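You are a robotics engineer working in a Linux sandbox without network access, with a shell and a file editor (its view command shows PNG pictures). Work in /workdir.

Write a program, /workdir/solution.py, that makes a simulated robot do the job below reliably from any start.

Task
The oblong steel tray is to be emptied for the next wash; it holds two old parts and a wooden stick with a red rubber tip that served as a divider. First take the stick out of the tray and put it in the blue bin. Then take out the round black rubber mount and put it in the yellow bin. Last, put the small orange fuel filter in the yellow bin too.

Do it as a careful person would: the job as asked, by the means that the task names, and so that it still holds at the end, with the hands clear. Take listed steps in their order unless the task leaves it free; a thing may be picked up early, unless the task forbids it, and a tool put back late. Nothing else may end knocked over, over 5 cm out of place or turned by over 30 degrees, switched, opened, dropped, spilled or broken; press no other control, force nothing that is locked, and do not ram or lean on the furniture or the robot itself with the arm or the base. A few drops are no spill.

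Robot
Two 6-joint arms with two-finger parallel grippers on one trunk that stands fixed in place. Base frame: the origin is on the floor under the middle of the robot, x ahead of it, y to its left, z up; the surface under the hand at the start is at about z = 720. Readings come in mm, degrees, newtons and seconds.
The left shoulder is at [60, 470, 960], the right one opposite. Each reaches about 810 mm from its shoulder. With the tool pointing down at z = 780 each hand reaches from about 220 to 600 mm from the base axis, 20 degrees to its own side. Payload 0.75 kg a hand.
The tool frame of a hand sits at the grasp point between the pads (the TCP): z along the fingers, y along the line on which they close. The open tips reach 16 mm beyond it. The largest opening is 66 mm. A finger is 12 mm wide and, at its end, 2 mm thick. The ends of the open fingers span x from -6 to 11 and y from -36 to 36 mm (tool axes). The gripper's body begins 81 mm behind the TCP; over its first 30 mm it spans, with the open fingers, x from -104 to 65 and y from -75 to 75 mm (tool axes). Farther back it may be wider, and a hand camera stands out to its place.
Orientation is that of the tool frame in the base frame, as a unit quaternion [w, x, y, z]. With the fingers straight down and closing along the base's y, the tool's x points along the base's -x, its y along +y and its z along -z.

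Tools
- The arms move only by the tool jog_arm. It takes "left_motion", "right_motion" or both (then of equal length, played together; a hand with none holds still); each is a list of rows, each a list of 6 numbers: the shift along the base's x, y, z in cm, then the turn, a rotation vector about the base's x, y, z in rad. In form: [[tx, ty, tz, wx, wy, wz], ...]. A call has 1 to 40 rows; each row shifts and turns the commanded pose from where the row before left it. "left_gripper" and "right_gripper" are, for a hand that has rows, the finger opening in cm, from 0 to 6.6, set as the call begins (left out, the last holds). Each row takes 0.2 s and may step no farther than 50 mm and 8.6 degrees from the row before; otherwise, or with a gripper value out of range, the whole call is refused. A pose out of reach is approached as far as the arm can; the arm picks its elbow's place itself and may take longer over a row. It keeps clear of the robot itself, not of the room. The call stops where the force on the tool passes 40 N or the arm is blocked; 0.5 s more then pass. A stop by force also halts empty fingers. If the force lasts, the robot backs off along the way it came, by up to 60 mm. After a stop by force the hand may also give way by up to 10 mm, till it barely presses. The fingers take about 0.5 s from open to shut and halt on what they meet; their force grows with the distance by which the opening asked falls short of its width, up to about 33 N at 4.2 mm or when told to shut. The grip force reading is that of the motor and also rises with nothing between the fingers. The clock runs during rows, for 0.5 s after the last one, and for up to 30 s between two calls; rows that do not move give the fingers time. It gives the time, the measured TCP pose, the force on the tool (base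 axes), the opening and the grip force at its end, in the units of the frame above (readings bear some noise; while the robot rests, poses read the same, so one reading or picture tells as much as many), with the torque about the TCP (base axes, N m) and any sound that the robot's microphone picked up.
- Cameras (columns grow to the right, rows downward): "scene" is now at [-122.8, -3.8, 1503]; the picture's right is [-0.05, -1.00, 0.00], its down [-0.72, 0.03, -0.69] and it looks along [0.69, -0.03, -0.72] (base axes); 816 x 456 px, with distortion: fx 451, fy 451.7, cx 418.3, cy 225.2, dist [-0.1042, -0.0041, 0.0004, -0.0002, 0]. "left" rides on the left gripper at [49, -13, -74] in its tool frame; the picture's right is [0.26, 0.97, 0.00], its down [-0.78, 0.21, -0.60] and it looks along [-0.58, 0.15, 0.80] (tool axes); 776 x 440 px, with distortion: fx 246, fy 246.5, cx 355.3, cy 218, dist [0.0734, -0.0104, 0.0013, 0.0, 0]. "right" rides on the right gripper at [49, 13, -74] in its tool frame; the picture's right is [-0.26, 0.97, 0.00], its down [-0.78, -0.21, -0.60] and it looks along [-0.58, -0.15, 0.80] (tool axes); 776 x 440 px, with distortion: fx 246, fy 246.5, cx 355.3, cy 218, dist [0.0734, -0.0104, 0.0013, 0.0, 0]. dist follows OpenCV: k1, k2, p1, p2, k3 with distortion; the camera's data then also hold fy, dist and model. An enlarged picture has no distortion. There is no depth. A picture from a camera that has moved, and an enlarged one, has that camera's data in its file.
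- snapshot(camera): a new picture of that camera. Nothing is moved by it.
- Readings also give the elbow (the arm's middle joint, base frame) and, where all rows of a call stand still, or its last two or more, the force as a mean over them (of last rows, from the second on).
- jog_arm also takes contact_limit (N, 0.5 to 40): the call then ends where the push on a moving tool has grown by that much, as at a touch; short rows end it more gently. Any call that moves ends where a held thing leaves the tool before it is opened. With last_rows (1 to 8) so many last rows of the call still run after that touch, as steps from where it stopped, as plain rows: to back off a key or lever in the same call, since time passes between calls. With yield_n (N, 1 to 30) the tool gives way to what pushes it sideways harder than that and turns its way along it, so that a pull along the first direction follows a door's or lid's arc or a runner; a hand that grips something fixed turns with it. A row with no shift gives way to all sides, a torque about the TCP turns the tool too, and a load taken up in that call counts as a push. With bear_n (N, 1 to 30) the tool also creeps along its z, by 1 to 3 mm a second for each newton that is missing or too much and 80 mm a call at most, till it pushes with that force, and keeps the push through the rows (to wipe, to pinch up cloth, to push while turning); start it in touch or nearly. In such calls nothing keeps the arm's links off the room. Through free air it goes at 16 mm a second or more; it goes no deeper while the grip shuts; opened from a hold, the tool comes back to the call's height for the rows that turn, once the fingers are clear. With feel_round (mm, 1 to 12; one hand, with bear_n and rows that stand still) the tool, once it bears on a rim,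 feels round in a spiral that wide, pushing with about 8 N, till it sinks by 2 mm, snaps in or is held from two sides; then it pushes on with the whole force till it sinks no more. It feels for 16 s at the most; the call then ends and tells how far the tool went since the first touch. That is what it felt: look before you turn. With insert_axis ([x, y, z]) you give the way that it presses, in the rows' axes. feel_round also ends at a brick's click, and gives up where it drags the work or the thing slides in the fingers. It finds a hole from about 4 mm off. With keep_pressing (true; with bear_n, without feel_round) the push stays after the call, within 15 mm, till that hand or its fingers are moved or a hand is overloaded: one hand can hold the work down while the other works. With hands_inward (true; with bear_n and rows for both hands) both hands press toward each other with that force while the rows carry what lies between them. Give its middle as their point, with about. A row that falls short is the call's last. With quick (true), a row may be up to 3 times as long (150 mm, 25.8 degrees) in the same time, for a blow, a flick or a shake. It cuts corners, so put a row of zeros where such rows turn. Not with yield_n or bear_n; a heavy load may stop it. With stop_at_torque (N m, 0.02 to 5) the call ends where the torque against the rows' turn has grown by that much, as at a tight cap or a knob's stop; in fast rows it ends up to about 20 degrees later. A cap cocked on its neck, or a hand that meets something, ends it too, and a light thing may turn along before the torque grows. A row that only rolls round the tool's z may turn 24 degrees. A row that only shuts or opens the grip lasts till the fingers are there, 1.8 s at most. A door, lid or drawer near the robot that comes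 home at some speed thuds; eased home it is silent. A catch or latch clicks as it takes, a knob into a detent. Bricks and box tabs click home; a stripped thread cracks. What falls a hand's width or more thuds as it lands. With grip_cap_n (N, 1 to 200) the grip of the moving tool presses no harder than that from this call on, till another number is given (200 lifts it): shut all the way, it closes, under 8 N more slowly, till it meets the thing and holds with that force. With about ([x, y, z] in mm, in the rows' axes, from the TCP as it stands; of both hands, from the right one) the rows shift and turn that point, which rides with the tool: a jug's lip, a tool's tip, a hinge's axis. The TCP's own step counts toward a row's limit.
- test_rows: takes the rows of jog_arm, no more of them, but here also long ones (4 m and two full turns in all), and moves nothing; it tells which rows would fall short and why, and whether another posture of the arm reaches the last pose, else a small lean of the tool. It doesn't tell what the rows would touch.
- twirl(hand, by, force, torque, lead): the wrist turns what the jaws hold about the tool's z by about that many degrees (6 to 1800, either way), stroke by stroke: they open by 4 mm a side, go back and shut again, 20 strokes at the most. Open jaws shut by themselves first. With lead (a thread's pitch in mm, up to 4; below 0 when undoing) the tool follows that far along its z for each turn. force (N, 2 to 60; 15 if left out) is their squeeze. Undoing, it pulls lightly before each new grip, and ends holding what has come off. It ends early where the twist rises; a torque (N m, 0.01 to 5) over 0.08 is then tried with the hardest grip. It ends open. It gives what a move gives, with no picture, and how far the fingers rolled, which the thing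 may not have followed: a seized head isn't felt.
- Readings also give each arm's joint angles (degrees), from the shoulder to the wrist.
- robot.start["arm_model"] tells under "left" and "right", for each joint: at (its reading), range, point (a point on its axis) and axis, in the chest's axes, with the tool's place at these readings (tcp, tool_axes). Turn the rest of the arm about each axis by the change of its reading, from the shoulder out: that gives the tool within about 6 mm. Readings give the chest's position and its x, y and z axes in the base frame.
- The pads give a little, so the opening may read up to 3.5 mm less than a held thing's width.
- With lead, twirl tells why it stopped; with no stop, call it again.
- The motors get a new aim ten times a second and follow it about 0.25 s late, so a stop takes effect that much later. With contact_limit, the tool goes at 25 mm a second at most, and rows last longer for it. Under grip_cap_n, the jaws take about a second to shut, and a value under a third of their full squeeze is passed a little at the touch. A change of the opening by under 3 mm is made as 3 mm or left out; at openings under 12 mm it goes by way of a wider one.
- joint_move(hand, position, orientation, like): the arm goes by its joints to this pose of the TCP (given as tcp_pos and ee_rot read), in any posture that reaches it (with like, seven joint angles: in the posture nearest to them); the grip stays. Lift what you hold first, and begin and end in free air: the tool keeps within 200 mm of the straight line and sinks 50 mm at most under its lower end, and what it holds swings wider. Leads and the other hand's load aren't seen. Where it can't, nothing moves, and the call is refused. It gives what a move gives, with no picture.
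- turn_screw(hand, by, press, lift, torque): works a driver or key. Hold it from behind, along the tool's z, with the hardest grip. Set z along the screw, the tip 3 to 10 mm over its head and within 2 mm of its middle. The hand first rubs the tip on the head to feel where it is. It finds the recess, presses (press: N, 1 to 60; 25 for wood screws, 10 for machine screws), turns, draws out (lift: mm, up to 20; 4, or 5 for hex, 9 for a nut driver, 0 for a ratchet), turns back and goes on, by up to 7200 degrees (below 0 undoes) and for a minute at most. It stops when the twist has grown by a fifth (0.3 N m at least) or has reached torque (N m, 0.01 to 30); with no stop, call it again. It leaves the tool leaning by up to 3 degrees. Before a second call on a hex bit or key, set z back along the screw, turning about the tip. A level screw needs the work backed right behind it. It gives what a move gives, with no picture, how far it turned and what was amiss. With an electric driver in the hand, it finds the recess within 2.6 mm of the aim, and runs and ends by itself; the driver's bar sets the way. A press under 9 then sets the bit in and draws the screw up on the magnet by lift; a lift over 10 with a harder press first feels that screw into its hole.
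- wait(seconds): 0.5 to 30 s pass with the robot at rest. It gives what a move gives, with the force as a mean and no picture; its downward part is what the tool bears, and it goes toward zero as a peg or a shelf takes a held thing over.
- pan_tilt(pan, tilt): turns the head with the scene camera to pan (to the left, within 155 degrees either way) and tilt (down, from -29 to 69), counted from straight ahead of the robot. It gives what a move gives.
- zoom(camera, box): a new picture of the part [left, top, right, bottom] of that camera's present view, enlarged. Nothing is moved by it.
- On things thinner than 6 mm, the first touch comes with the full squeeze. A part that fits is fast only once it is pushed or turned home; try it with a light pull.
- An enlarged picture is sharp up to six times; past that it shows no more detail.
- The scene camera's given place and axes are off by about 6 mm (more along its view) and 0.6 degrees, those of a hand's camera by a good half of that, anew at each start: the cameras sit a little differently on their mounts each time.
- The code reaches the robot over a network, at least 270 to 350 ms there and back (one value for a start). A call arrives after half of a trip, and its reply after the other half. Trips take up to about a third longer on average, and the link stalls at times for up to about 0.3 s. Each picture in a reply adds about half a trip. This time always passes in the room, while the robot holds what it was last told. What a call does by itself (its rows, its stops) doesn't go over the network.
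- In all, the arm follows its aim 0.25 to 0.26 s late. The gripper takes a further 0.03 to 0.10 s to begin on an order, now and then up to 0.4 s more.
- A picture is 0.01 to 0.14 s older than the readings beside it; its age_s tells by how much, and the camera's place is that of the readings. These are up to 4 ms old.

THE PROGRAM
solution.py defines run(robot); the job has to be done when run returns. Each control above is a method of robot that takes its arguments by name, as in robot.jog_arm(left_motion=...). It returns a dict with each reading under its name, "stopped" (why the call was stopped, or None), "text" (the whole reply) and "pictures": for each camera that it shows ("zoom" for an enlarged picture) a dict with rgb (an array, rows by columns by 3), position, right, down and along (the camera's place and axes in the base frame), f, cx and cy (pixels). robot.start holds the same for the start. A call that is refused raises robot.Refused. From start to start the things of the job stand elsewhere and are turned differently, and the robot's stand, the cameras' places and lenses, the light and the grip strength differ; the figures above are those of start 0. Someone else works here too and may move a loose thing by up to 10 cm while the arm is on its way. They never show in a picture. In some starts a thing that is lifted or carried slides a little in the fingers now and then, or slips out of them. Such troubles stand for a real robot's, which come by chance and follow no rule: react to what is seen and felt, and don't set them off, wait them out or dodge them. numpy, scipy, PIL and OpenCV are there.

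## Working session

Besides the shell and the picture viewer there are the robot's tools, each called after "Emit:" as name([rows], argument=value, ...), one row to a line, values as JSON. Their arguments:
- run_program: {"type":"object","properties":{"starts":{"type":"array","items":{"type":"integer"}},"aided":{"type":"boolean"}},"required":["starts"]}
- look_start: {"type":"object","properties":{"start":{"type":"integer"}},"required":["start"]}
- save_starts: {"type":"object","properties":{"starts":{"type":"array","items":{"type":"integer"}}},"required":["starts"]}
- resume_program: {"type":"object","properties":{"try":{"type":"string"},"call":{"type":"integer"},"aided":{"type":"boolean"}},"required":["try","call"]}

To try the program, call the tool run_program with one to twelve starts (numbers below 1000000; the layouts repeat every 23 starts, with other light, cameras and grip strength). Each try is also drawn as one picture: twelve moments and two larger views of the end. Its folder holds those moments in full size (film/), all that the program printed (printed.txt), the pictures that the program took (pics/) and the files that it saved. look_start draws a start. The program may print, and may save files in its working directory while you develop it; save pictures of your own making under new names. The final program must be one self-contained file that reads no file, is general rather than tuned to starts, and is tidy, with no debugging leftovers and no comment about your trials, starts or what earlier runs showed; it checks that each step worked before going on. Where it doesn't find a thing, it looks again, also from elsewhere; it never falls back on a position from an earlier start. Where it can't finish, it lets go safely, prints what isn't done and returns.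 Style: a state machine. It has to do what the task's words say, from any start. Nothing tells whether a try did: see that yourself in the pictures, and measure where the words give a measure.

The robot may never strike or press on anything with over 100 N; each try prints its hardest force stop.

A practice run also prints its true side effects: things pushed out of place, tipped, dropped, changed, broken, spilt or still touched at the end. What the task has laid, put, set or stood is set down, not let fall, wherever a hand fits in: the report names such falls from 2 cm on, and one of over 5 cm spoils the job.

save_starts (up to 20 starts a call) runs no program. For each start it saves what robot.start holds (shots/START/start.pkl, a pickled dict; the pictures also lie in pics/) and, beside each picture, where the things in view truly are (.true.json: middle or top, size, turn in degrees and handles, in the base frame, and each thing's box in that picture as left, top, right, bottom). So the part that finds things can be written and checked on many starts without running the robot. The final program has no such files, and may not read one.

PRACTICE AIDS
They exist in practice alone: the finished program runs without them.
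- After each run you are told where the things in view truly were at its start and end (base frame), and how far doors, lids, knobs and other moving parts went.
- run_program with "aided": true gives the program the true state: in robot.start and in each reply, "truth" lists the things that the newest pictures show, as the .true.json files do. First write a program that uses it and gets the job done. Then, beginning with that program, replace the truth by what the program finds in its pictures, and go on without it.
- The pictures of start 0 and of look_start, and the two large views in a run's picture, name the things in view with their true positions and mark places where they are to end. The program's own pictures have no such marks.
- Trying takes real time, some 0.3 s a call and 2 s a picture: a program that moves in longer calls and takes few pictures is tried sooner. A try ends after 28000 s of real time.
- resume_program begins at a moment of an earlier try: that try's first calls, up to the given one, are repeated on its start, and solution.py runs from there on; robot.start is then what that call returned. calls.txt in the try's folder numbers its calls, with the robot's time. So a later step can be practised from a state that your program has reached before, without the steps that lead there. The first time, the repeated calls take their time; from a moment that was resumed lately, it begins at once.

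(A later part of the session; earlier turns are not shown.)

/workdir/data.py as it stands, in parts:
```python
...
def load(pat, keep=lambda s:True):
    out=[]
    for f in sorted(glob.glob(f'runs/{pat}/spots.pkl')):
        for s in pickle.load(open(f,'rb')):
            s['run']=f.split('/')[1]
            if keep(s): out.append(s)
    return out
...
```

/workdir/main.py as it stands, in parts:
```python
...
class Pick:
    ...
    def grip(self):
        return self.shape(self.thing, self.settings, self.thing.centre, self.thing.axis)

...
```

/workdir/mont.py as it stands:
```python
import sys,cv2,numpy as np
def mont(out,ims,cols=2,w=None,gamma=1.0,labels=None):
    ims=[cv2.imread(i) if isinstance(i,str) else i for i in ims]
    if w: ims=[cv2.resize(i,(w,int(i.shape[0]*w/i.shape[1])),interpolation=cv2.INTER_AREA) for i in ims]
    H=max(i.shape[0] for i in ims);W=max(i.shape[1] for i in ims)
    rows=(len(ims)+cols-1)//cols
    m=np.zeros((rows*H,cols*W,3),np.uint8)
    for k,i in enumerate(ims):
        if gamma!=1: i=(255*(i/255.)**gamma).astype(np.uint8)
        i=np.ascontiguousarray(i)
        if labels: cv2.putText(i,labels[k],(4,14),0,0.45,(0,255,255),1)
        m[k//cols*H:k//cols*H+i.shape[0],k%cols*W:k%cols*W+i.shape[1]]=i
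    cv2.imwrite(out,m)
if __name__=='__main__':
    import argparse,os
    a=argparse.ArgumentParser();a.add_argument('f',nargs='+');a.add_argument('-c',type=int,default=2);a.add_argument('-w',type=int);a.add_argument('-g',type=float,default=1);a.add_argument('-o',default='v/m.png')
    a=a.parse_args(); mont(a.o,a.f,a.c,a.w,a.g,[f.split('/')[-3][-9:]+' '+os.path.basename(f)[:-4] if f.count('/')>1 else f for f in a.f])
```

Emit:
run_program(starts=[52,57,58,59,60,69,70,71], aided=true)

```text
start 52: the program ran to its end; ended at 25 s after 6 calls; force stops 0; side effects: none; picture: runs/015_start52/film.png
truly, at the start (base frame, mm): lapping stick middle [467.0, 84.0, 733.0], turned -90.0 degrees; parts bin middle [321.0, -268.0, 782.0], turned -164.0 degrees; rubber engine mount middle [471.0, 21.0, 744.0], turned -90.0 degrees; parts bin middle [515.0, 322.0, 782.0], turned 131.0 degrees; orange fuel filter middle [387.0, 29.0, 733.0], turned -90.0 degrees; steel wash tray middle [420.0, 60.0, 741.0], turned -90.0 degrees; T-handle scraper middle [782.0, 99.0, 914.0], turned 177.0 degrees; small rag middle [748.0, -203.0, 898.0], its own corners [[687.0, -173.0, 891.0], [709.0, -247.0, 877.0], [809.0, -234.0, 909.0], [790.0, -155.0, 901.0]], 79% lying open; narrow oily rag middle [767.0, -104.0, 901.0], its own corners [[691.0, -115.0, 887.0], [762.0, -181.0, 896.0], [837.0, -97.0, 921.0], [763.0, -31.0, 916.0]], 76% lying open
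truly, at the end (base frame, mm): lapping stick middle [467.0, 84.0, 733.0], turned -90.0 degrees; parts bin middle [321.0, -268.0, 782.0], turned -164.0 degrees; rubber engine mount middle [471.0, 21.0, 744.0], turned -90.0 degrees; parts bin middle [515.0, 322.0, 782.0], turned 131.0 degrees; orange fuel filter middle [387.0, 29.0, 733.0], turned -90.0 degrees
a>
    after(M.Pick, '__init__', lambda p, r, *a: say('   pick', p.arm.side, p.thing.name, 'cost %.1f' % p.cost, p.grip[0], np.degrees(p.settings[:3]), p.settings[3:], 'depth %.1f' % p.grip.depth + 100 * p.grip.endwise))
                                                                                                                                                                     ~~~~~~~~~~~~~~~~~~~~~~~~~~~~^~~~~~~~~~~~~~~~~~~~~~
TypeError: can only concatenate str (not "numpy.int64") to str

t=9 picks=0 setbacks=0 left=3

start 57: the program ran to its end; ended at 25 s after 6 calls; force stops 0; side effects: none; picture: runs/015_start57/film.png
truly, at the start (base frame, mm): lapping stick middle [467.0, 84.0, 733.0], turned -90.0 degrees; parts bin middle [474.0, -204.0, 782.0], turned -69.0 degrees; rubber engine mount middle [471.0, 21.0, 744.0], turned -90.0 degrees; parts bin middle [367.0, 312.0, 782.0], turned -103.0 degrees; orange fuel filter middle [387.0, 29.0, 733.0], turned -90.0 degrees; steel wash tray middle [420.0, 60.0, 741.0], turned -90.0 degrees; small rag middle [748.0, -204.0, 898.0], its own corners [[687.0, -173.0, 891.0], [709.0, -247.0, 877.0], [809.0, -234.0, 909.0], [790.0, -155.0, 901.0]], 79% lying open; T-handle scraper middle [782.0, 99.0, 914.0], turned 177.0 degrees; narrow oily rag middle [767.0, -104.0, 901.0], its own corners [[691.0, -115.0, 887.0], [762.0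, -181.0, 896.0], [837.0, -97.0, 921.0], [763.0, -31.0, 916.0]], 76% lying open
truly, at the end (base frame, mm): lapping stick middle [467.0, 84.0, 733.0], turned -90.0 degrees; parts bin middle [474.0, -204.0, 782.0], turned -69.0 degrees; rubber engine mount middle [471.0, 21.0, 744.0], turned -90.0 degrees; parts bin middle [367.0, 312.0, 782.0], turned -103.0 degrees; orange fuel filter middle [387.0, 29.0, 733.0], turned -90.0 degrees
a>
    after(M.Pick, '__init__', lambda p, r, *a: say('   pick', p.arm.side, p.thing.name, 'cost %.1f' % p.cost, p.grip[0], np.degrees(p.settings[:3]), p.settings[3:], 'depth %.1f' % p.grip.depth + 100 * p.grip.endwise))
                                                                                                                                                                     ~~~~~~~~~~~~~~~~~~~~~~~~~~~~^~~~~~~~~~~~~~~~~~~~~~
TypeError: can only concatenate str (not "numpy.int64") to str

t=9 picks=0 setbacks=0 left=3

start 58: the program ran to its end; ended at 24 s after 6 calls; force stops 0; side effects: none; picture: runs/015_start58/film.png
truly, at the start (base frame, mm): lapping stick middle [417.0, 84.0, 733.0], turned -90.0 degrees; parts bin middle [399.0, -187.0, 782.0], turned 31.0 degrees; rubber engine mount middle [421.0, 21.0, 744.0], turned -90.0 degrees; parts bin middle [422.0, 300.0, 782.0], turned 12.0 degrees; orange fuel filter middle [337.0, 29.0, 733.0], turned -90.0 degrees; T-handle scraper middle [732.0, 99.0, 914.0], turned 177.0 degrees; steel wash tray middle [370.0, 60.0, 741.0], turned -90.0 degrees; cylinder head middle [750.0, 233.0, 960.0], turned -90.0 degrees; cream-handled pick middle [735.0, 73.0, 913.0], turned -6.0 degrees; split pin middle [627.0, 155.0, 721.0], turned -152.0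 degrees; small rag middle [698.0, -204.0, 898.0], its own corners [[637.0, -173.0, 891.0], [659.0, -247.0, 877.0], [759.0, -234.0, 909.0], [740.0, -155.0, 901.0]], 79% lying open; narrow oily rag middle [717.0, -104.0, 901.0], its own corners [[641.0, -115.0, 887.0], [712.0, -181.0, 896.0], [787.0, -97.0, 921.0], [713.0, -31.0, 916.0]], 76% lying open; low wooden stool middle [782.0, 193.0, 815.0], turned -90.0 degrees
truly, at the end (base frame, mm): lapping stick middle [417.0, 84.0, 733.0], turned -90.0 degrees; parts bin middle [399.0, -187.0, 782.0], turned 31.0 degrees; rubber engine mount middle [421.0, 21.0, 744.0], turned -90.0 degrees; parts bin middle [422.0, 300.0, 782.0], turned 12.0 degrees; orange fuel filter middle [337.0, 29.0, 733.0], turned -90.0 degrees
a>
    after(M.Pick, '__init__', lambda p, r, *a: say('   pick', p.arm.side, p.thing.name, 'cost %.1f' % p.cost, p.grip[0], np.degrees(p.settings[:3]), p.settings[3:], 'depth %.1f' % p.grip.depth + 100 * p.grip.endwise))
                                                                                                                                                                     ~~~~~~~~~~~~~~~~~~~~~~~~~~~~^~~~~~~~~~~~~~~~~~~~~~
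TypeError: can only concatenate str (not "numpy.int64") to str

t=8 picks=0 setbacks=0 left=3

start 59: the program ran to its end; ended at 24 s after 6 calls; force stops 0; side effects: none; picture: runs/015_start59/film.png
truly, at the start (base frame, mm): lapping stick middle [467.0, 134.0, 733.0], turned -90.0 degrees; parts bin middle [414.0, -176.0, 782.0], turned 178.0 degrees; rubber engine mount middle [471.0, 71.0, 744.0], turned -90.0 degrees; parts bin middle [451.0, 378.0, 782.0], turned -173.0 degrees; orange fuel filter middle [387.0, 79.0, 733.0], turned -90.0 degrees; steel wash tray middle [420.0, 110.0, 741.0], turned -90.0 degrees
truly, at the end (base frame, mm): lapping stick middle [467.0, 134.0, 733.0], turned -90.0 degrees; parts bin middle [414.0, -176.0, 782.0], turned 178.0 degrees; rubber engine mount middle [471.0, 71.0, 744.0], turned -90.0 degrees; parts bin middle [451.0, 378.0, 782.0], turned -173.0 degrees; orange fuel filter middle [387.0, 79.0, 733.0], turned -90.0 degrees
a>
    after(M.Pick, '__init__', lambda p, r, *a: say('   pick', p.arm.side, p.thing.name, 'cost %.1f' % p.cost, p.grip[0], np.degrees(p.settings[:3]), p.settings[3:], 'depth %.1f' % p.grip.depth + 100 * p.grip.endwise))
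                                                                                                                                                                     ~~~~~~~~~~~~~~~~~~~~~~~~~~~~^~~~~~~~~~~~~~~~~~~~~~
TypeError: can only concatenate str (not "numpy.int64") to str

t=8 picks=0 setbacks=0 left=3

start 60: the program ran to its end; ended at 23 s after 6 calls; force stops 0; side effects: none; picture: runs/015_start60/film.png
truly, at the start (base frame, mm): lapping stick middle [417.0, 134.0, 733.0], turned -90.0 degrees; parts bin middle [329.0, -140.0, 782.0], turned 110.0 degrees; rubber engine mount middle [421.0, 71.0, 744.0], turned -90.0 degrees; parts bin middle [367.0, 440.0, 782.0], turned 138.0 degrees; orange fuel filter middle [337.0, 79.0, 733.0], turned -90.0 degrees; steel wash tray middle [370.0, 110.0, 741.0], turned -90.0 degrees; cylinder head middle [750.0, 283.0, 960.0], turned -90.0 degrees; small rag middle [698.0, -154.0, 898.0], its own corners [[637.0, -123.0, 891.0], [659.0, -197.0, 877.0], [759.0, -184.0, 909.0], [740.0, -105.0, 901.0]], 79% lying open; narrow oily rag middle [717.0, -54.0, 901.0], its own corners [[641.0, -65.0, 887.0], [712.0, -131.0, 896.0], [787.0, -47.0, 921.0], [713.0, 19.0, 916.0]], 76% lying open; T-handle scraper middle [732.0, 149.0, 914.0], turned 177.0 degrees; cream-handled pick middle [735.0, 123.0, 913.0], turned -6.0 degrees
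truly, at the end (base frame, mm): lapping stick middle [417.0, 134.0, 733.0], turned -90.0 degrees; parts bin middle [329.0, -140.0, 782.0], turned 110.0 degrees; rubber engine mount middle [421.0, 71.0, 744.0], turned -90.0 degrees; parts bin middle [367.0, 440.0, 782.0], turned 138.0 degrees; orange fuel filter middle [337.0, 79.0, 733.0], turned -90.0 degrees
a>
    after(M.Pick, '__init__', lambda p, r, *a: say('   pick', p.arm.side, p.thing.name, 'cost %.1f' % p.cost, p.grip[0], np.degrees(p.settings[:3]), p.settings[3:], 'depth %.1f' % p.grip.depth + 100 * p.grip.endwise))
                                                                                                                                                                     ~~~~~~~~~~~~~~~~~~~~~~~~~~~~^~~~~~~~~~~~~~~~~~~~~~
TypeError: can only concatenate str (not "numpy.int64") to str

t=8 picks=0 setbacks=0 left=3

start 69: the program ran to its end; ended at 23 s after 6 calls; force stops 0; side effects: none; picture: runs/015_start69/film.png
truly, at the start (base frame, mm): lapping stick middle [467.0, 84.0, 733.0], turned -90.0 degrees; parts bin middle [318.0, -219.0, 782.0], turned -1.0 degrees; rubber engine mount middle [471.0, 21.0, 744.0], turned -90.0 degrees; parts bin middle [471.0, 406.0, 782.0], turned -18.0 degrees; orange fuel filter middle [387.0, 29.0, 733.0], turned -90.0 degrees; steel wash tray middle [420.0, 60.0, 741.0], turned -90.0 degrees; T-handle scraper middle [782.0, 99.0, 914.0], turned 177.0 degrees; cylinder head middle [800.0, 233.0, 960.0], turned -90.0 degrees; narrow oily rag middle [767.0, -104.0, 901.0], its own corners [[691.0, -115.0, 887.0], [762.0, -181.0, 896.0], [837.0, -97.0, 921.0], [763.0, -31.0, 916.0]], 76% lying open; small rag middle [748.0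, -204.0, 898.0], its own corners [[687.0, -173.0, 891.0], [709.0, -247.0, 877.0], [809.0, -234.0, 909.0], [790.0, -155.0, 901.0]], 79% lying open
truly, at the end (base frame, mm): lapping stick middle [467.0, 84.0, 733.0], turned -90.0 degrees; parts bin middle [318.0, -219.0, 782.0], turned -1.0 degrees; rubber engine mount middle [471.0, 21.0, 744.0], turned -90.0 degrees; parts bin middle [471.0, 406.0, 782.0], turned -18.0 degrees; orange fuel filter middle [387.0, 29.0, 733.0], turned -90.0 degrees
a>
    after(M.Pick, '__init__', lambda p, r, *a: say('   pick', p.arm.side, p.thing.name, 'cost %.1f' % p.cost, p.grip[0], np.degrees(p.settings[:3]), p.settings[3:], 'depth %.1f' % p.grip.depth + 100 * p.grip.endwise))
                                                                                                                                                                     ~~~~~~~~~~~~~~~~~~~~~~~~~~~~^~~~~~~~~~~~~~~~~~~~~~
TypeError: can only concatenate str (not "numpy.int64") to str

t=9 picks=0 setbacks=0 left=3

start 70: the program ran to its end; ended at 24 s after 6 calls; force stops 0; side effects: none; picture: runs/015_start70/film.png
truly, at the start (base frame, mm): lapping stick middle [517.0, 134.0, 733.0], turned -90.0 degrees; parts bin middle [371.0, -102.0, 782.0], turned -77.0 degrees; rubber engine mount middle [521.0, 71.0, 744.0], turned -90.0 degrees; parts bin middle [548.0, 360.0, 782.0], turned -175.0 degrees; orange fuel filter middle [437.0, 79.0, 733.0], turned -90.0 degrees; steel wash tray middle [470.0, 110.0, 741.0], turned -90.0 degrees
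truly, at the end (base frame, mm): lapping stick middle [517.0, 134.0, 733.0], turned -90.0 degrees; parts bin middle [371.0, -102.0, 782.0], turned -77.0 degrees; rubber engine mount middle [521.0, 71.0, 744.0], turned -90.0 degrees; parts bin middle [548.0, 360.0, 782.0], turned -175.0 degrees; orange fuel filter middle [437.0, 79.0, 733.0], turned -90.0 degrees
a>
    after(M.Pick, '__init__', lambda p, r, *a: say('   pick', p.arm.side, p.thing.name, 'cost %.1f' % p.cost, p.grip[0], np.degrees(p.settings[:3]), p.settings[3:], 'depth %.1f' % p.grip.depth + 100 * p.grip.endwise))
                                                                                                                                                                     ~~~~~~~~~~~~~~~~~~~~~~~~~~~~^~~~~~~~~~~~~~~~~~~~~~
TypeError: can only concatenate str (not "numpy.int64") to str

t=9 picks=0 setbacks=0 left=3

start 71: the program ran to its end; ended at 24 s after 6 calls; force stops 0; side effects: none; picture: runs/015_start71/film.png
truly, at the start (base frame, mm): lapping stick middle [517.0, 84.0, 733.0], turned -90.0 degrees; parts bin middle [431.0, -178.0, 782.0], turned 88.0 degrees; rubber engine mount middle [521.0, 21.0, 744.0], turned -90.0 degrees; parts bin middle [512.0, 348.0, 782.0], turned 95.0 degrees; orange fuel filter middle [437.0, 29.0, 733.0], turned -90.0 degrees; steel wash tray middle [470.0, 60.0, 741.0], turned -90.0 degrees
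truly, at the end (base frame, mm): lapping stick middle [517.0, 84.0, 733.0], turned -90.0 degrees; parts bin middle [431.0, -178.0, 782.0], turned 88.0 degrees; rubber engine mount middle [521.0, 21.0, 744.0], turned -90.0 degrees; parts bin middle [512.0, 348.0, 782.0], turned 95.0 degrees; orange fuel filter middle [437.0, 29.0, 733.0], turned -90.0 degrees
a>
    after(M.Pick, '__init__', lambda p, r, *a: say('   pick', p.arm.side, p.thing.name, 'cost %.1f' % p.cost, p.grip[0], np.degrees(p.settings[:3]), p.settings[3:], 'depth %.1f' % p.grip.depth + 100 * p.grip.endwise))
                                                                                                                                                                     ~~~~~~~~~~~~~~~~~~~~~~~~~~~~^~~~~~~~~~~~~~~~~~~~~~
TypeError: can only concatenate str (not "numpy.int64") to str

t=8 picks=0 setbacks=0 left=3
```

```bash
cd /workdir && sed -i "s/% p.grip.depth + 100 \* p.grip.endwise)/% (p.grip.depth + 100 * p.grip.endwise))/" harness.py && grep -c "% (p.grip.depth" harness.py && rm -rf runs/015_*
```

```text
1
```

Emit:
run_program(starts=[52,57,59,70,71,73], aided=true)

```text
start 52: the program ran to its end; ended at 1024 s after 436 calls; force stops 0; side effects: rubber mount was dropped, not set down; rubber engine mount was let fall 15 cm into its place; picture: runs/016_start52/film.png
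truly, at the start (base frame, mm): lapping stick middle [467.0, 84.0, 733.0], turned -90.0 degrees; parts bin middle [321.0, -268.0, 782.0], turned -164.0 degrees; rubber engine mount middle [471.0, 21.0, 744.0], turned -90.0 degrees; parts bin middle [515.0, 322.0, 782.0], turned 131.0 degrees; orange fuel filter middle [387.0, 29.0, 733.0], turned -90.0 degrees; steel wash tray middle [420.0, 60.0, 741.0], turned -90.0 degrees; T-handle scraper middle [782.0, 99.0, 914.0], turned 177.0 degrees; small rag middle [748.0, -203.0, 898.0], its own corners [[687.0, -173.0, 891.0], [709.0, -247.0, 877.0], [809.0, -234.0, 909.0], [790.0, -155.0, 901.0]], 79% lying open; narrow oily rag middle [767.0, -104.0, 901.0], its own corners [[691.0, -115.0, 887.0], [762.0, -181.0, 896.0], [837.0, -97.0, 921.0], [763.0, -31.0, 916.0]], 76% lying open
truly, at the end (base frame, mm): lapping stick middle [289.0, -293.0, 733.0], turned -145.0 degrees; parts bin middle [321.0, -268.0, 783.0], turned -164.0 degrees; rubber engine mount middle [552.0, 200.0, 747.0], turned 68.0 degrees; parts bin middle [514.0, 324.0, 783.0], turned 130.0 degrees; orange fuel filter middle [387.0, 28.0, 734.0], turned -90.0 degrees
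truly, parts that move: scooter wheel turns from 0 (shut) to 360 (open) degrees: 0 at the start, 0 to 0 on the way, 0 at the end
t=1024 picks=4 setbacks=11 left=2

start 57: the program ran to its end; ended at 556 s after 255 calls; force stops 0; side effects: none; picture: runs/016_start57/film.png
truly, at the start (base frame, mm): lapping stick middle [467.0, 84.0, 733.0], turned -90.0 degrees; parts bin middle [474.0, -204.0, 782.0], turned -69.0 degrees; rubber engine mount middle [471.0, 21.0, 744.0], turned -90.0 degrees; parts bin middle [367.0, 312.0, 782.0], turned -103.0 degrees; orange fuel filter middle [387.0, 29.0, 733.0], turned -90.0 degrees; steel wash tray middle [420.0, 60.0, 741.0], turned -90.0 degrees; small rag middle [748.0, -204.0, 898.0], its own corners [[687.0, -173.0, 891.0], [709.0, -247.0, 877.0], [809.0, -234.0, 909.0], [790.0, -155.0, 901.0]], 79% lying open; T-handle scraper middle [782.0, 99.0, 914.0], turned 177.0 degrees; narrow oily rag middle [767.0, -104.0, 901.0], its own corners [[691.0, -115.0, 887.0], [762.0, -181.0, 896.0], [837.0, -97.0, 921.0], [763.0, -31.0, 916.0]], 76% lying open
truly, at the end (base frame, mm): lapping stick middle [470.0, -229.0, 733.0], turned -78.0 degrees; parts bin middle [474.0, -204.0, 783.0], turned -69.0 degrees; rubber engine mount middle [372.0, 326.0, 744.0], turned -105.0 degrees; parts bin middle [367.0, 312.0, 782.0], turned -103.0 degrees; orange fuel filter middle [301.0, 297.0, 734.0], turned 166.0 degrees
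t=556 picks=7 setbacks=4 left=0

start 59: the program ran to its end; ended at 226 s after 101 calls; force stops 0; side effects: none; picture: runs/016_start59/film.png
truly, at the start (base frame, mm): lapping stick middle [467.0, 134.0, 733.0], turned -90.0 degrees; parts bin middle [414.0, -176.0, 782.0], turned 178.0 degrees; rubber engine mount middle [471.0, 71.0, 744.0], turned -90.0 degrees; parts bin middle [451.0, 378.0, 782.0], turned -173.0 degrees; orange fuel filter middle [387.0, 79.0, 733.0], turned -90.0 degrees; steel wash tray middle [420.0, 110.0, 741.0], turned -90.0 degrees
truly, at the end (base frame, mm): lapping stick middle [407.0, 5.0, 729.0], turned -95.0 degrees; parts bin middle [414.0, -176.0, 782.0], turned 178.0 degrees; rubber engine mount middle [466.0, 74.0, 744.0], turned -91.0 degrees; parts bin middle [451.0, 378.0, 782.0], turned -173.0 degrees; orange fuel filter middle [381.0, 80.0, 734.0], turned -90.0 degrees
t=226 picks=2 setbacks=10 left=3

start 70: the program ran to its end; ended at 1142 s after 519 calls; force stops 0; side effects: none; picture: runs/016_start70/film.png
truly, at the start (base frame, mm): lapping stick middle [517.0, 134.0, 733.0], turned -90.0 degrees; parts bin middle [371.0, -102.0, 782.0], turned -77.0 degrees; rubber engine mount middle [521.0, 71.0, 744.0], turned -90.0 degrees; parts bin middle [548.0, 360.0, 782.0], turned -175.0 degrees; orange fuel filter middle [437.0, 79.0, 733.0], turned -90.0 degrees; steel wash tray middle [470.0, 110.0, 741.0], turned -90.0 degrees
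truly, at the end (base frame, mm): lapping stick middle [379.0, -103.0, 733.0], turned 93.0 degrees; parts bin middle [371.0, -102.0, 783.0], turned -76.0 degrees; rubber engine mount middle [559.0, 368.0, 751.0], turned 7.0 degrees; parts bin middle [548.0, 361.0, 783.0], turned -175.0 degrees; orange fuel filter middle [340.0, 80.0, 734.0], turned 7.0 degrees
truly, parts that move: scooter wheel turns from 0 (shut) to 360 (open) degrees: 0 at the start, 0 to 0 on the way, 0 at the end
t=1142 picks=6 setbacks=13 left=1

start 71: the program ran to its end; ended at 925 s after 360 calls; force stops 0; side effects: none; picture: runs/016_start71/film.png
truly, at the start (base frame, mm): lapping stick middle [517.0, 84.0, 733.0], turned -90.0 degrees; parts bin middle [431.0, -178.0, 782.0], turned 88.0 degrees; rubber engine mount middle [521.0, 21.0, 744.0], turned -90.0 degrees; parts bin middle [512.0, 348.0, 782.0], turned 95.0 degrees; orange fuel filter middle [437.0, 29.0, 733.0], turned -90.0 degrees; steel wash tray middle [470.0, 60.0, 741.0], turned -90.0 degrees
truly, at the end (base frame, mm): lapping stick middle [434.0, -97.0, 729.0], turned -90.0 degrees; parts bin middle [431.0, -178.0, 783.0], turned 88.0 degrees; rubber engine mount middle [522.0, 21.0, 744.0], turned -90.0 degrees; parts bin middle [512.0, 348.0, 782.0], turned 95.0 degrees; orange fuel filter middle [487.0, 37.0, 733.0], turned 170.0 degrees
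t=925 picks=2 setbacks=10 left=3

start 73: the program ran to its end; ended at 943 s after 434 calls; force stops 0; side effects: fuel filter was dropped, not set down; orange fuel filter was let fall 15 cm into its place; picture: runs/016_start73/film.png
truly, at the start (base frame, mm): lapping stick middle [467.0, 84.0, 733.0], turned -90.0 degrees; parts bin middle [386.0, -285.0, 782.0], turned -147.0 degrees; rubber engine mount middle [471.0, 21.0, 744.0], turned -90.0 degrees; parts bin middle [338.0, 312.0, 782.0], turned 173.0 degrees; orange fuel filter middle [387.0, 29.0, 733.0], turned -90.0 degrees; steel wash tray middle [420.0, 60.0, 741.0], turned -90.0 degrees; T-handle scraper middle [782.0, 99.0, 914.0], turned 177.0 degrees; cylinder head middle [800.0, 233.0, 960.0], turned -90.0 degrees; cream-handled pick middle [785.0, 73.0, 913.0], turned -6.0 degrees; small rag middle [748.0, -204.0, 898.0], its own corners [[687.0, -173.0, 891.0], [709.0, -247.0, 877.0], [809.0, -234.0, 909.0], [790.0, -155.0, 901.0]], 79% lying open
truly, at the end (base frame, mm): lapping stick middle [389.0, -276.0, 733.0], turned -126.0 degrees; parts bin middle [386.0, -285.0, 783.0], turned -147.0 degrees; rubber engine mount middle [363.0, 321.0, 744.0], turned -32.0 degrees; parts bin middle [339.0, 312.0, 782.0], turned 173.0 degrees; orange fuel filter middle [336.0, 171.0, 730.0], turned -173.0 degrees
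truly, parts that move: scooter wheel turns from 0 (shut) to 360 (open) degrees: 0 at the start, 0 to 0 on the way, 0 at the end
t=942 picks=6 setbacks=12 left=1
```

```bash
cd /workdir && python3 drops.py 016 | cut -c1-420; python3 mont.py $(for s in 52 59 70 71 73; do ls runs/016_start$s/ov/*survey_zoom* | tail -1; done) $(ls runs/016_start70/ov/*scout* | tail -9 | head -1) -c 3 -w 600
```

```text
runs/016_start52
  #61 stick move [328.3 -62.9 939.6] -> stick [380.0, -67.0, 729.0] yaw 100.0 tilt 91
    sear repl gras rele OK
  #133 rubber mount move [494.1 160.9 910.1] -> mount [552.0, 200.0, 747.0] yaw 68.0 tilt 90
    sear scou !no_hand_gets_at_the_rubber_mount sear scou !no_hand_gets_at_the_rubber_mount sear scou !the_hand_does_not_see_the_rubber_m sear scou !the_hand_does_not_see_the_rubber_m sear scou !the_hand_does_not_see_the_rubber_m sear scou repl !the_hand_does_not_see_the_rubber_m sear scou repl !the_hand_does_not_see_the_rubber_m sear scou !the_hand_does_not_see_the_rubber_m sear scou !the_hand_does_not_see_the_rubbe
runs/016_start57
  #65 stick move [361.8  -9.8 922.7] -> stick [305.0, 56.0, 748.0] yaw -16.0 tilt 81
    repl gras rele OK
  #145 rubber mount move [420.4 191.9 913.8] -> mount [419.0, 187.0, 740.0] yaw -99.0 tilt 0
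    sear gras rele OK
  #208 fuel filter rise [372.7  32.6 816.1] -> filter [394.0, 33.0, 733.0] yaw -90.0 tilt 102
    gras rele OK
runs/016_start59
  #65 stick move [371.3 -10.1 933.8] -> stick [407.0, 7.0, 729.0] yaw -93.0 tilt 91
    !no_hand_gets_at_the_stick*10 give
runs/016_start70
  #66 stick move [349.9   7.2 931.9] -> stick [404.0, 176.0, 751.0] yaw -94.0 tilt 104
    repl gras rele repl gras rele OK
  #190 rubber mount move [536.1 230.4 907.5] -> mount [523.0, 162.0, 751.0] yaw 88.0 tilt 90
    sear scou gras rele scou !the_hand_does_not_see_the_rubber_m sear scou OK
runs/016_start71
  #65 stick move [439.5 -87.9 940.2] -> stick [434.0, -97.0, 729.0] yaw -90.0 tilt 91
    sear repl !the_hand_does_not_see_the_stick sear repl !the_hand_does_not_see_the_stick sear scou repl*4 !no_grip_on_the_stick_holds_good sear scou repl !the_stick_is_no_longer_where_it_wa sear scou !the_stick_is_no_longer_where_it_wa sear scou !the_hand_does_not_see_the_stick sear !the_hand_does_not_see_the_stick sear scou !the_hand_does_not_see_the_stick sear scou !the_hand_does_not_see_the_stick sear scou !the_h
runs/016_start73
  #22 stick rise [413.3  82.2 801.5] -> stick [465.0, 84.0, 733.0] yaw -90.0 tilt 91
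    gras rele gras rele OK
  #134 rubber mount rise [460.9  25.9 781.1] -> mount [471.0, 20.0, 744.0] yaw -91.0 tilt 0
    gras rele OK
  #199 fuel filter move [347.8 124.4 906.8] -> filter [336.0, 171.0, 730.0] yaw -173.0 tilt 90
    sear scou !no_hand_gets_at_the_fuel_filter sear scou !no_hand_gets_at_the_fuel_filter sear scou !no_hand_gets_at_the_fuel_filter sear scou !no_hand_gets_at_the_fuel_filter sear scou !the_hand_does_not_see_the_fuel_fil sear scou !the_hand_does_not_see_the_fuel_fil sear scou !no_hand_gets_at_the_fuel_filter sear scou !the_hand_does_not_see_the_fuel_fil sear scou !the_fuel_filter_is_nowhere_to_be_s sear scou !the_fu
```

View /workdir/v/m.png

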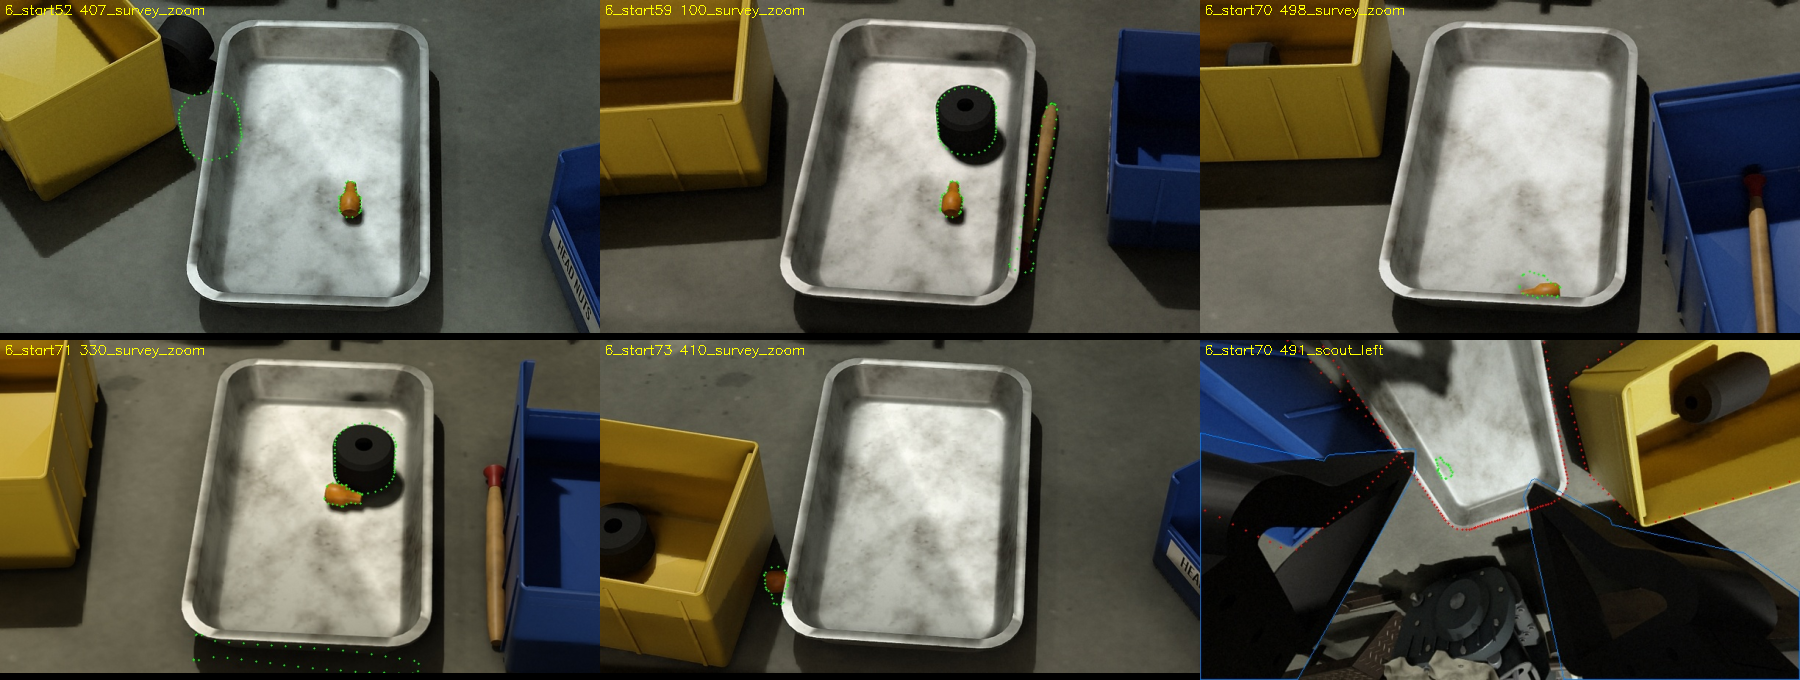

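```bash
cd /workdir && grep -n "truth filter" runs/016_start70/log.txt | cut -c1-100 | head; sed -n '/PRINT The rubber mount is/,$p' runs/016_start70/log.txt | grep -E "spot|FOLLOW|pick|SETB|APPRO|SEARCH|SCOUT|REPL" | cut -c1-130 | head -36; python3 drops.py 016 70 | tail -1 | cut -c1-100; grep "SETBACK" runs/016_start70/log.txt | cut -c1-100
```

```text
135: 159.5 #67      truth filter [346.0, 80.0, 734.0] yaw 7.0 tilt 90
226: 259.4 #115      truth filter [340.0, 80.0, 734.0] yaw 7.0 tilt 90
 590.5 #274    spot fuel filter 0.52 [338.   72.1 732.5] [-0.3 -1.   0. ]
 590.5 #274 SEARCH fuel filter
 590.5 #276    spot fuel filter 0.49 [337.9  72.6 732.5] [-0.2 -1.   0. ]
 590.5 #276 SCOUT fuel filter
 601.3 #278    spot fuel filter 0.87 [330.3  72.  732.5] [-0.1  1.   0. ]
 601.3 #278 FOLLOW_LEAD fuel filter
 601.3 #278    pick left fuel filter cost 138.6 [332.1  65.2 742. ] [-57.2  -4.7  -0. ] [-7. 26.] depth 6.5
 601.3 #278    pick right fuel filter cost 144.7 [331.4  62.7 741.7] [ 87.5  -1.6 -14.6] [-7. 26.] depth 6.5
 601.3 #278    SETBACK no hand gets at the fuel filter
 609.0 #282    spot fuel filter 0.52 [337.9  72.1 732.5] [-0.3 -1.   0. ]
 609.0 #282 SEARCH fuel filter
 609.0 #284    spot fuel filter 0.39 [337.9  72.5 732.5] [-0.2 -1.   0. ]
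 609.0 #284 SCOUT fuel filter
 619.9 #286    spot fuel filter 0.75 [330.7  72.5 732.5] [-0.2  1.   0. ]
 619.9 #286 FOLLOW_LEAD fuel filter
 619.9 #286    pick left fuel filter cost 138.6 [332.5  65.7 742. ] [-88.8  -4.7   0. ] [-7. 26.] depth 6.5
 619.9 #286    pick right fuel filter cost 144.7 [331.9  63.1 741.7] [117.4  -1.5 -15.2] [-7. 26.] depth 6.5
 619.9 #286    SETBACK no hand gets at the fuel filter
 627.6 #290    spot fuel filter 0.52 [338.   72.1 732.5] [-0.3 -1.   0. ]
 627.6 #290 SEARCH fuel filter
 627.6 #292    spot fuel filter 0.29 [337.9  72.5 732.5] [-0.3 -1.   0. ]
 627.6 #292 SCOUT fuel filter
 638.9 #294    spot fuel filter 0.67 [330.9  72.8 732.5] [-0.2  1.   0. ]
 638.9 #294 FOLLOW_LEAD fuel filter
 638.9 #294    pick left fuel filter cost 138.6 [332.9  66.  742. ] [-97.2  -4.7   0. ] [-7. 26.] depth 6.5
 638.9 #294    pick right fuel filter cost 144.9 [332.2  63.5 741.7] [ 90.4  -1.7 -14.4] [-7. 26.] depth 6.5
 638.9 #294    SETBACK no hand gets at the fuel filter
 646.5 #298    spot fuel filter 0.52 [338.   72.1 732.5] [-0.3 -1.   0. ]
 646.5 #298 SEARCH fuel filter
 646.5 #300    spot fuel filter 0.19 [337.9  72.5 732.5] [-0.2 -1.   0. ]
 646.5 #300 SCOUT fuel filter
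 657.4 #302    spot fuel filter 0.57 [330.8  72.6 732.5] [-0.1  1.   0. ]
 660.8 #304    spot fuel filter 0.27 [329.9  72.7 732.5] [ 0.5 -0.9  0. ]
 665.4 #306    spot fuel filter 0.00 [321.    0.2 732.5] [-0.1  1.   0. ]
 677.5 #310    spot fuel filter 0.40 [328.8  73.7 732.5] [-0.2  1.   0. ]
 687.2 #313    spot fuel filter 0.00 [416.3 180.4 732.5] [0.4 0.9 0. ]
    sear scou gras rele scou !the_hand_does_not_see_the_rubber_m sear scou OK
 161.1 #68    SETBACK the right arm stopped: the held thing left the tool
 421.8 #192    SETBACK the left arm stopped: the held thing left the tool
 541.2 #250    SETBACK the hand does not see the rubber mount
 601.3 #278    SETBACK no hand gets at the fuel filter
 619.9 #286    SETBACK no hand gets at the fuel filter
 638.9 #294    SETBACK no hand gets at the fuel filter
 723.2 #326    SETBACK no hand gets at the fuel filter
 820.2 #362    SETBACK no hand gets at the fuel filter
 918.2 #401    SETBACK no hand gets at the fuel filter
 961.2 #424    SETBACK the fuel filter is nowhere to be seen
1004.4 #447    SETBACK the fuel filter is nowhere to be seen
1048.4 #470    SETBACK the fuel filter is nowhere to be seen
1091.4 #493    SETBACK the fuel filter is nowhere to be seen
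1135.9 #517    SETBACK the fuel filter is nowhere to be seen
```

```bash
cd /workdir && cat > moves.py <<'EOF'
import glob,re,pickle,numpy as np,sys
n=0
for d in sorted(sum((glob.glob(f'runs/{r}_*') for r in sys.argv[1:]),[])):
    try: calls=pickle.load(open(d+'/calls.pkl','rb'))
    except Exception: continue
    n+=1; last={}; tcp={}; 
    for i,(name,k,r) in enumerate(calls):
        for s in('left','right'):
            if s+'_tcp_pos' in r: tcp[s]=np.array(r[s+'_tcp_pos']),r[s+'_opening'],r[s+'_gripper_force']
        for t in r.get('truth') or []:
            m=t['name'].split()[-1]; c=np.array(t['centre'],float)
            if m=='bin': m='yellow' if c[1]>100 else 'blue'
            if m not in('stick','mount','filter','tray','yellow','blue'): continue
            if m in last and np.linalg.norm((c-last[m])[:2])>20 and abs(c[2]-last[m][2])<3 and c[2]<790 and not any(v[2]>10 and np.linalg.norm(v[0]-c)<90 for v in tcp.values()):
                print(d[5:],i,m,last[m],'->',c,'hand',min((np.linalg.norm(v[0]-last[m]).round() for v in tcp.values())))
            last[m]=c
print(n)
EOF
python3 moves.py 005 008 009 010 012 014
```

```text
008_start1 104 mount [524.  67. 744.] -> [553. 109. 744.] hand 53.0
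008_start1 105 mount [553. 109. 744.] -> [572. 136. 744.] hand 68.0
008_start3 51 blue [ 399. -193.  782.] -> [ 351. -246.  783.] hand 283.0
010_start23 86 mount [471.  21. 744.] -> [508.  58. 744.] hand 91.0
010_start25 88 mount [520.  23. 744.] -> [557.  69. 744.] hand 58.0
012_start10007 85 mount [520.  24. 744.] -> [557.  59. 744.] hand 56.0
012_start10007 86 mount [557.  59. 744.] -> [572.  74. 744.] hand 74.0
012_start11008 37 blue [ 329. -140.  782.] -> [ 363. -226.  783.] hand 219.0
012_start7004 98 mount [421.  21. 744.] -> [428.  88. 744.] hand 52.0
014_start172945 66 mount [471. -29. 744.] -> [493.  18. 744.] hand 62.0
014_start172945 67 mount [493.  18. 744.] -> [506.  45. 744.] hand 78.0
014_start238724 106 mount [521.  21. 744.] -> [558.  77. 744.] hand 52.0
014_start373968 100 mount [471.  20. 744.] -> [519. 105. 744.] hand 57.0
014_start387320 91 mount [471.  21. 744.] -> [522. 103. 744.] hand 48.0
60
```

```bash
cd /workdir && sed -n '/PRINT The rubber mount is/,$p' runs/016_start70/log.txt | grep -E "find tray|look" | head -3; grep "truth tray" runs/016_start70/log.txt; python3 - <<'EOF'
import cv2
a=cv2.imread('runs/016_start70/ov/278_scout_left.jpg'); cv2.imwrite('v/m.png',cv2.resize(a,None,fx=1.8,fy=1.8,interpolation=cv2.INTER_CUBIC))
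EOF
```

```text
 590.5 #273    find tray 1.08 [460.1 102.1 -90.9] old 1.08
 601.3 #278    look left shift [-13.5 -12.8  -3.9] skew [-1.8 -4.  -3.7] lens [ 1.  1. -5.]
 609.0 #281    find tray 1.08 [460.1 102.2 -90.9] old 1.08
```

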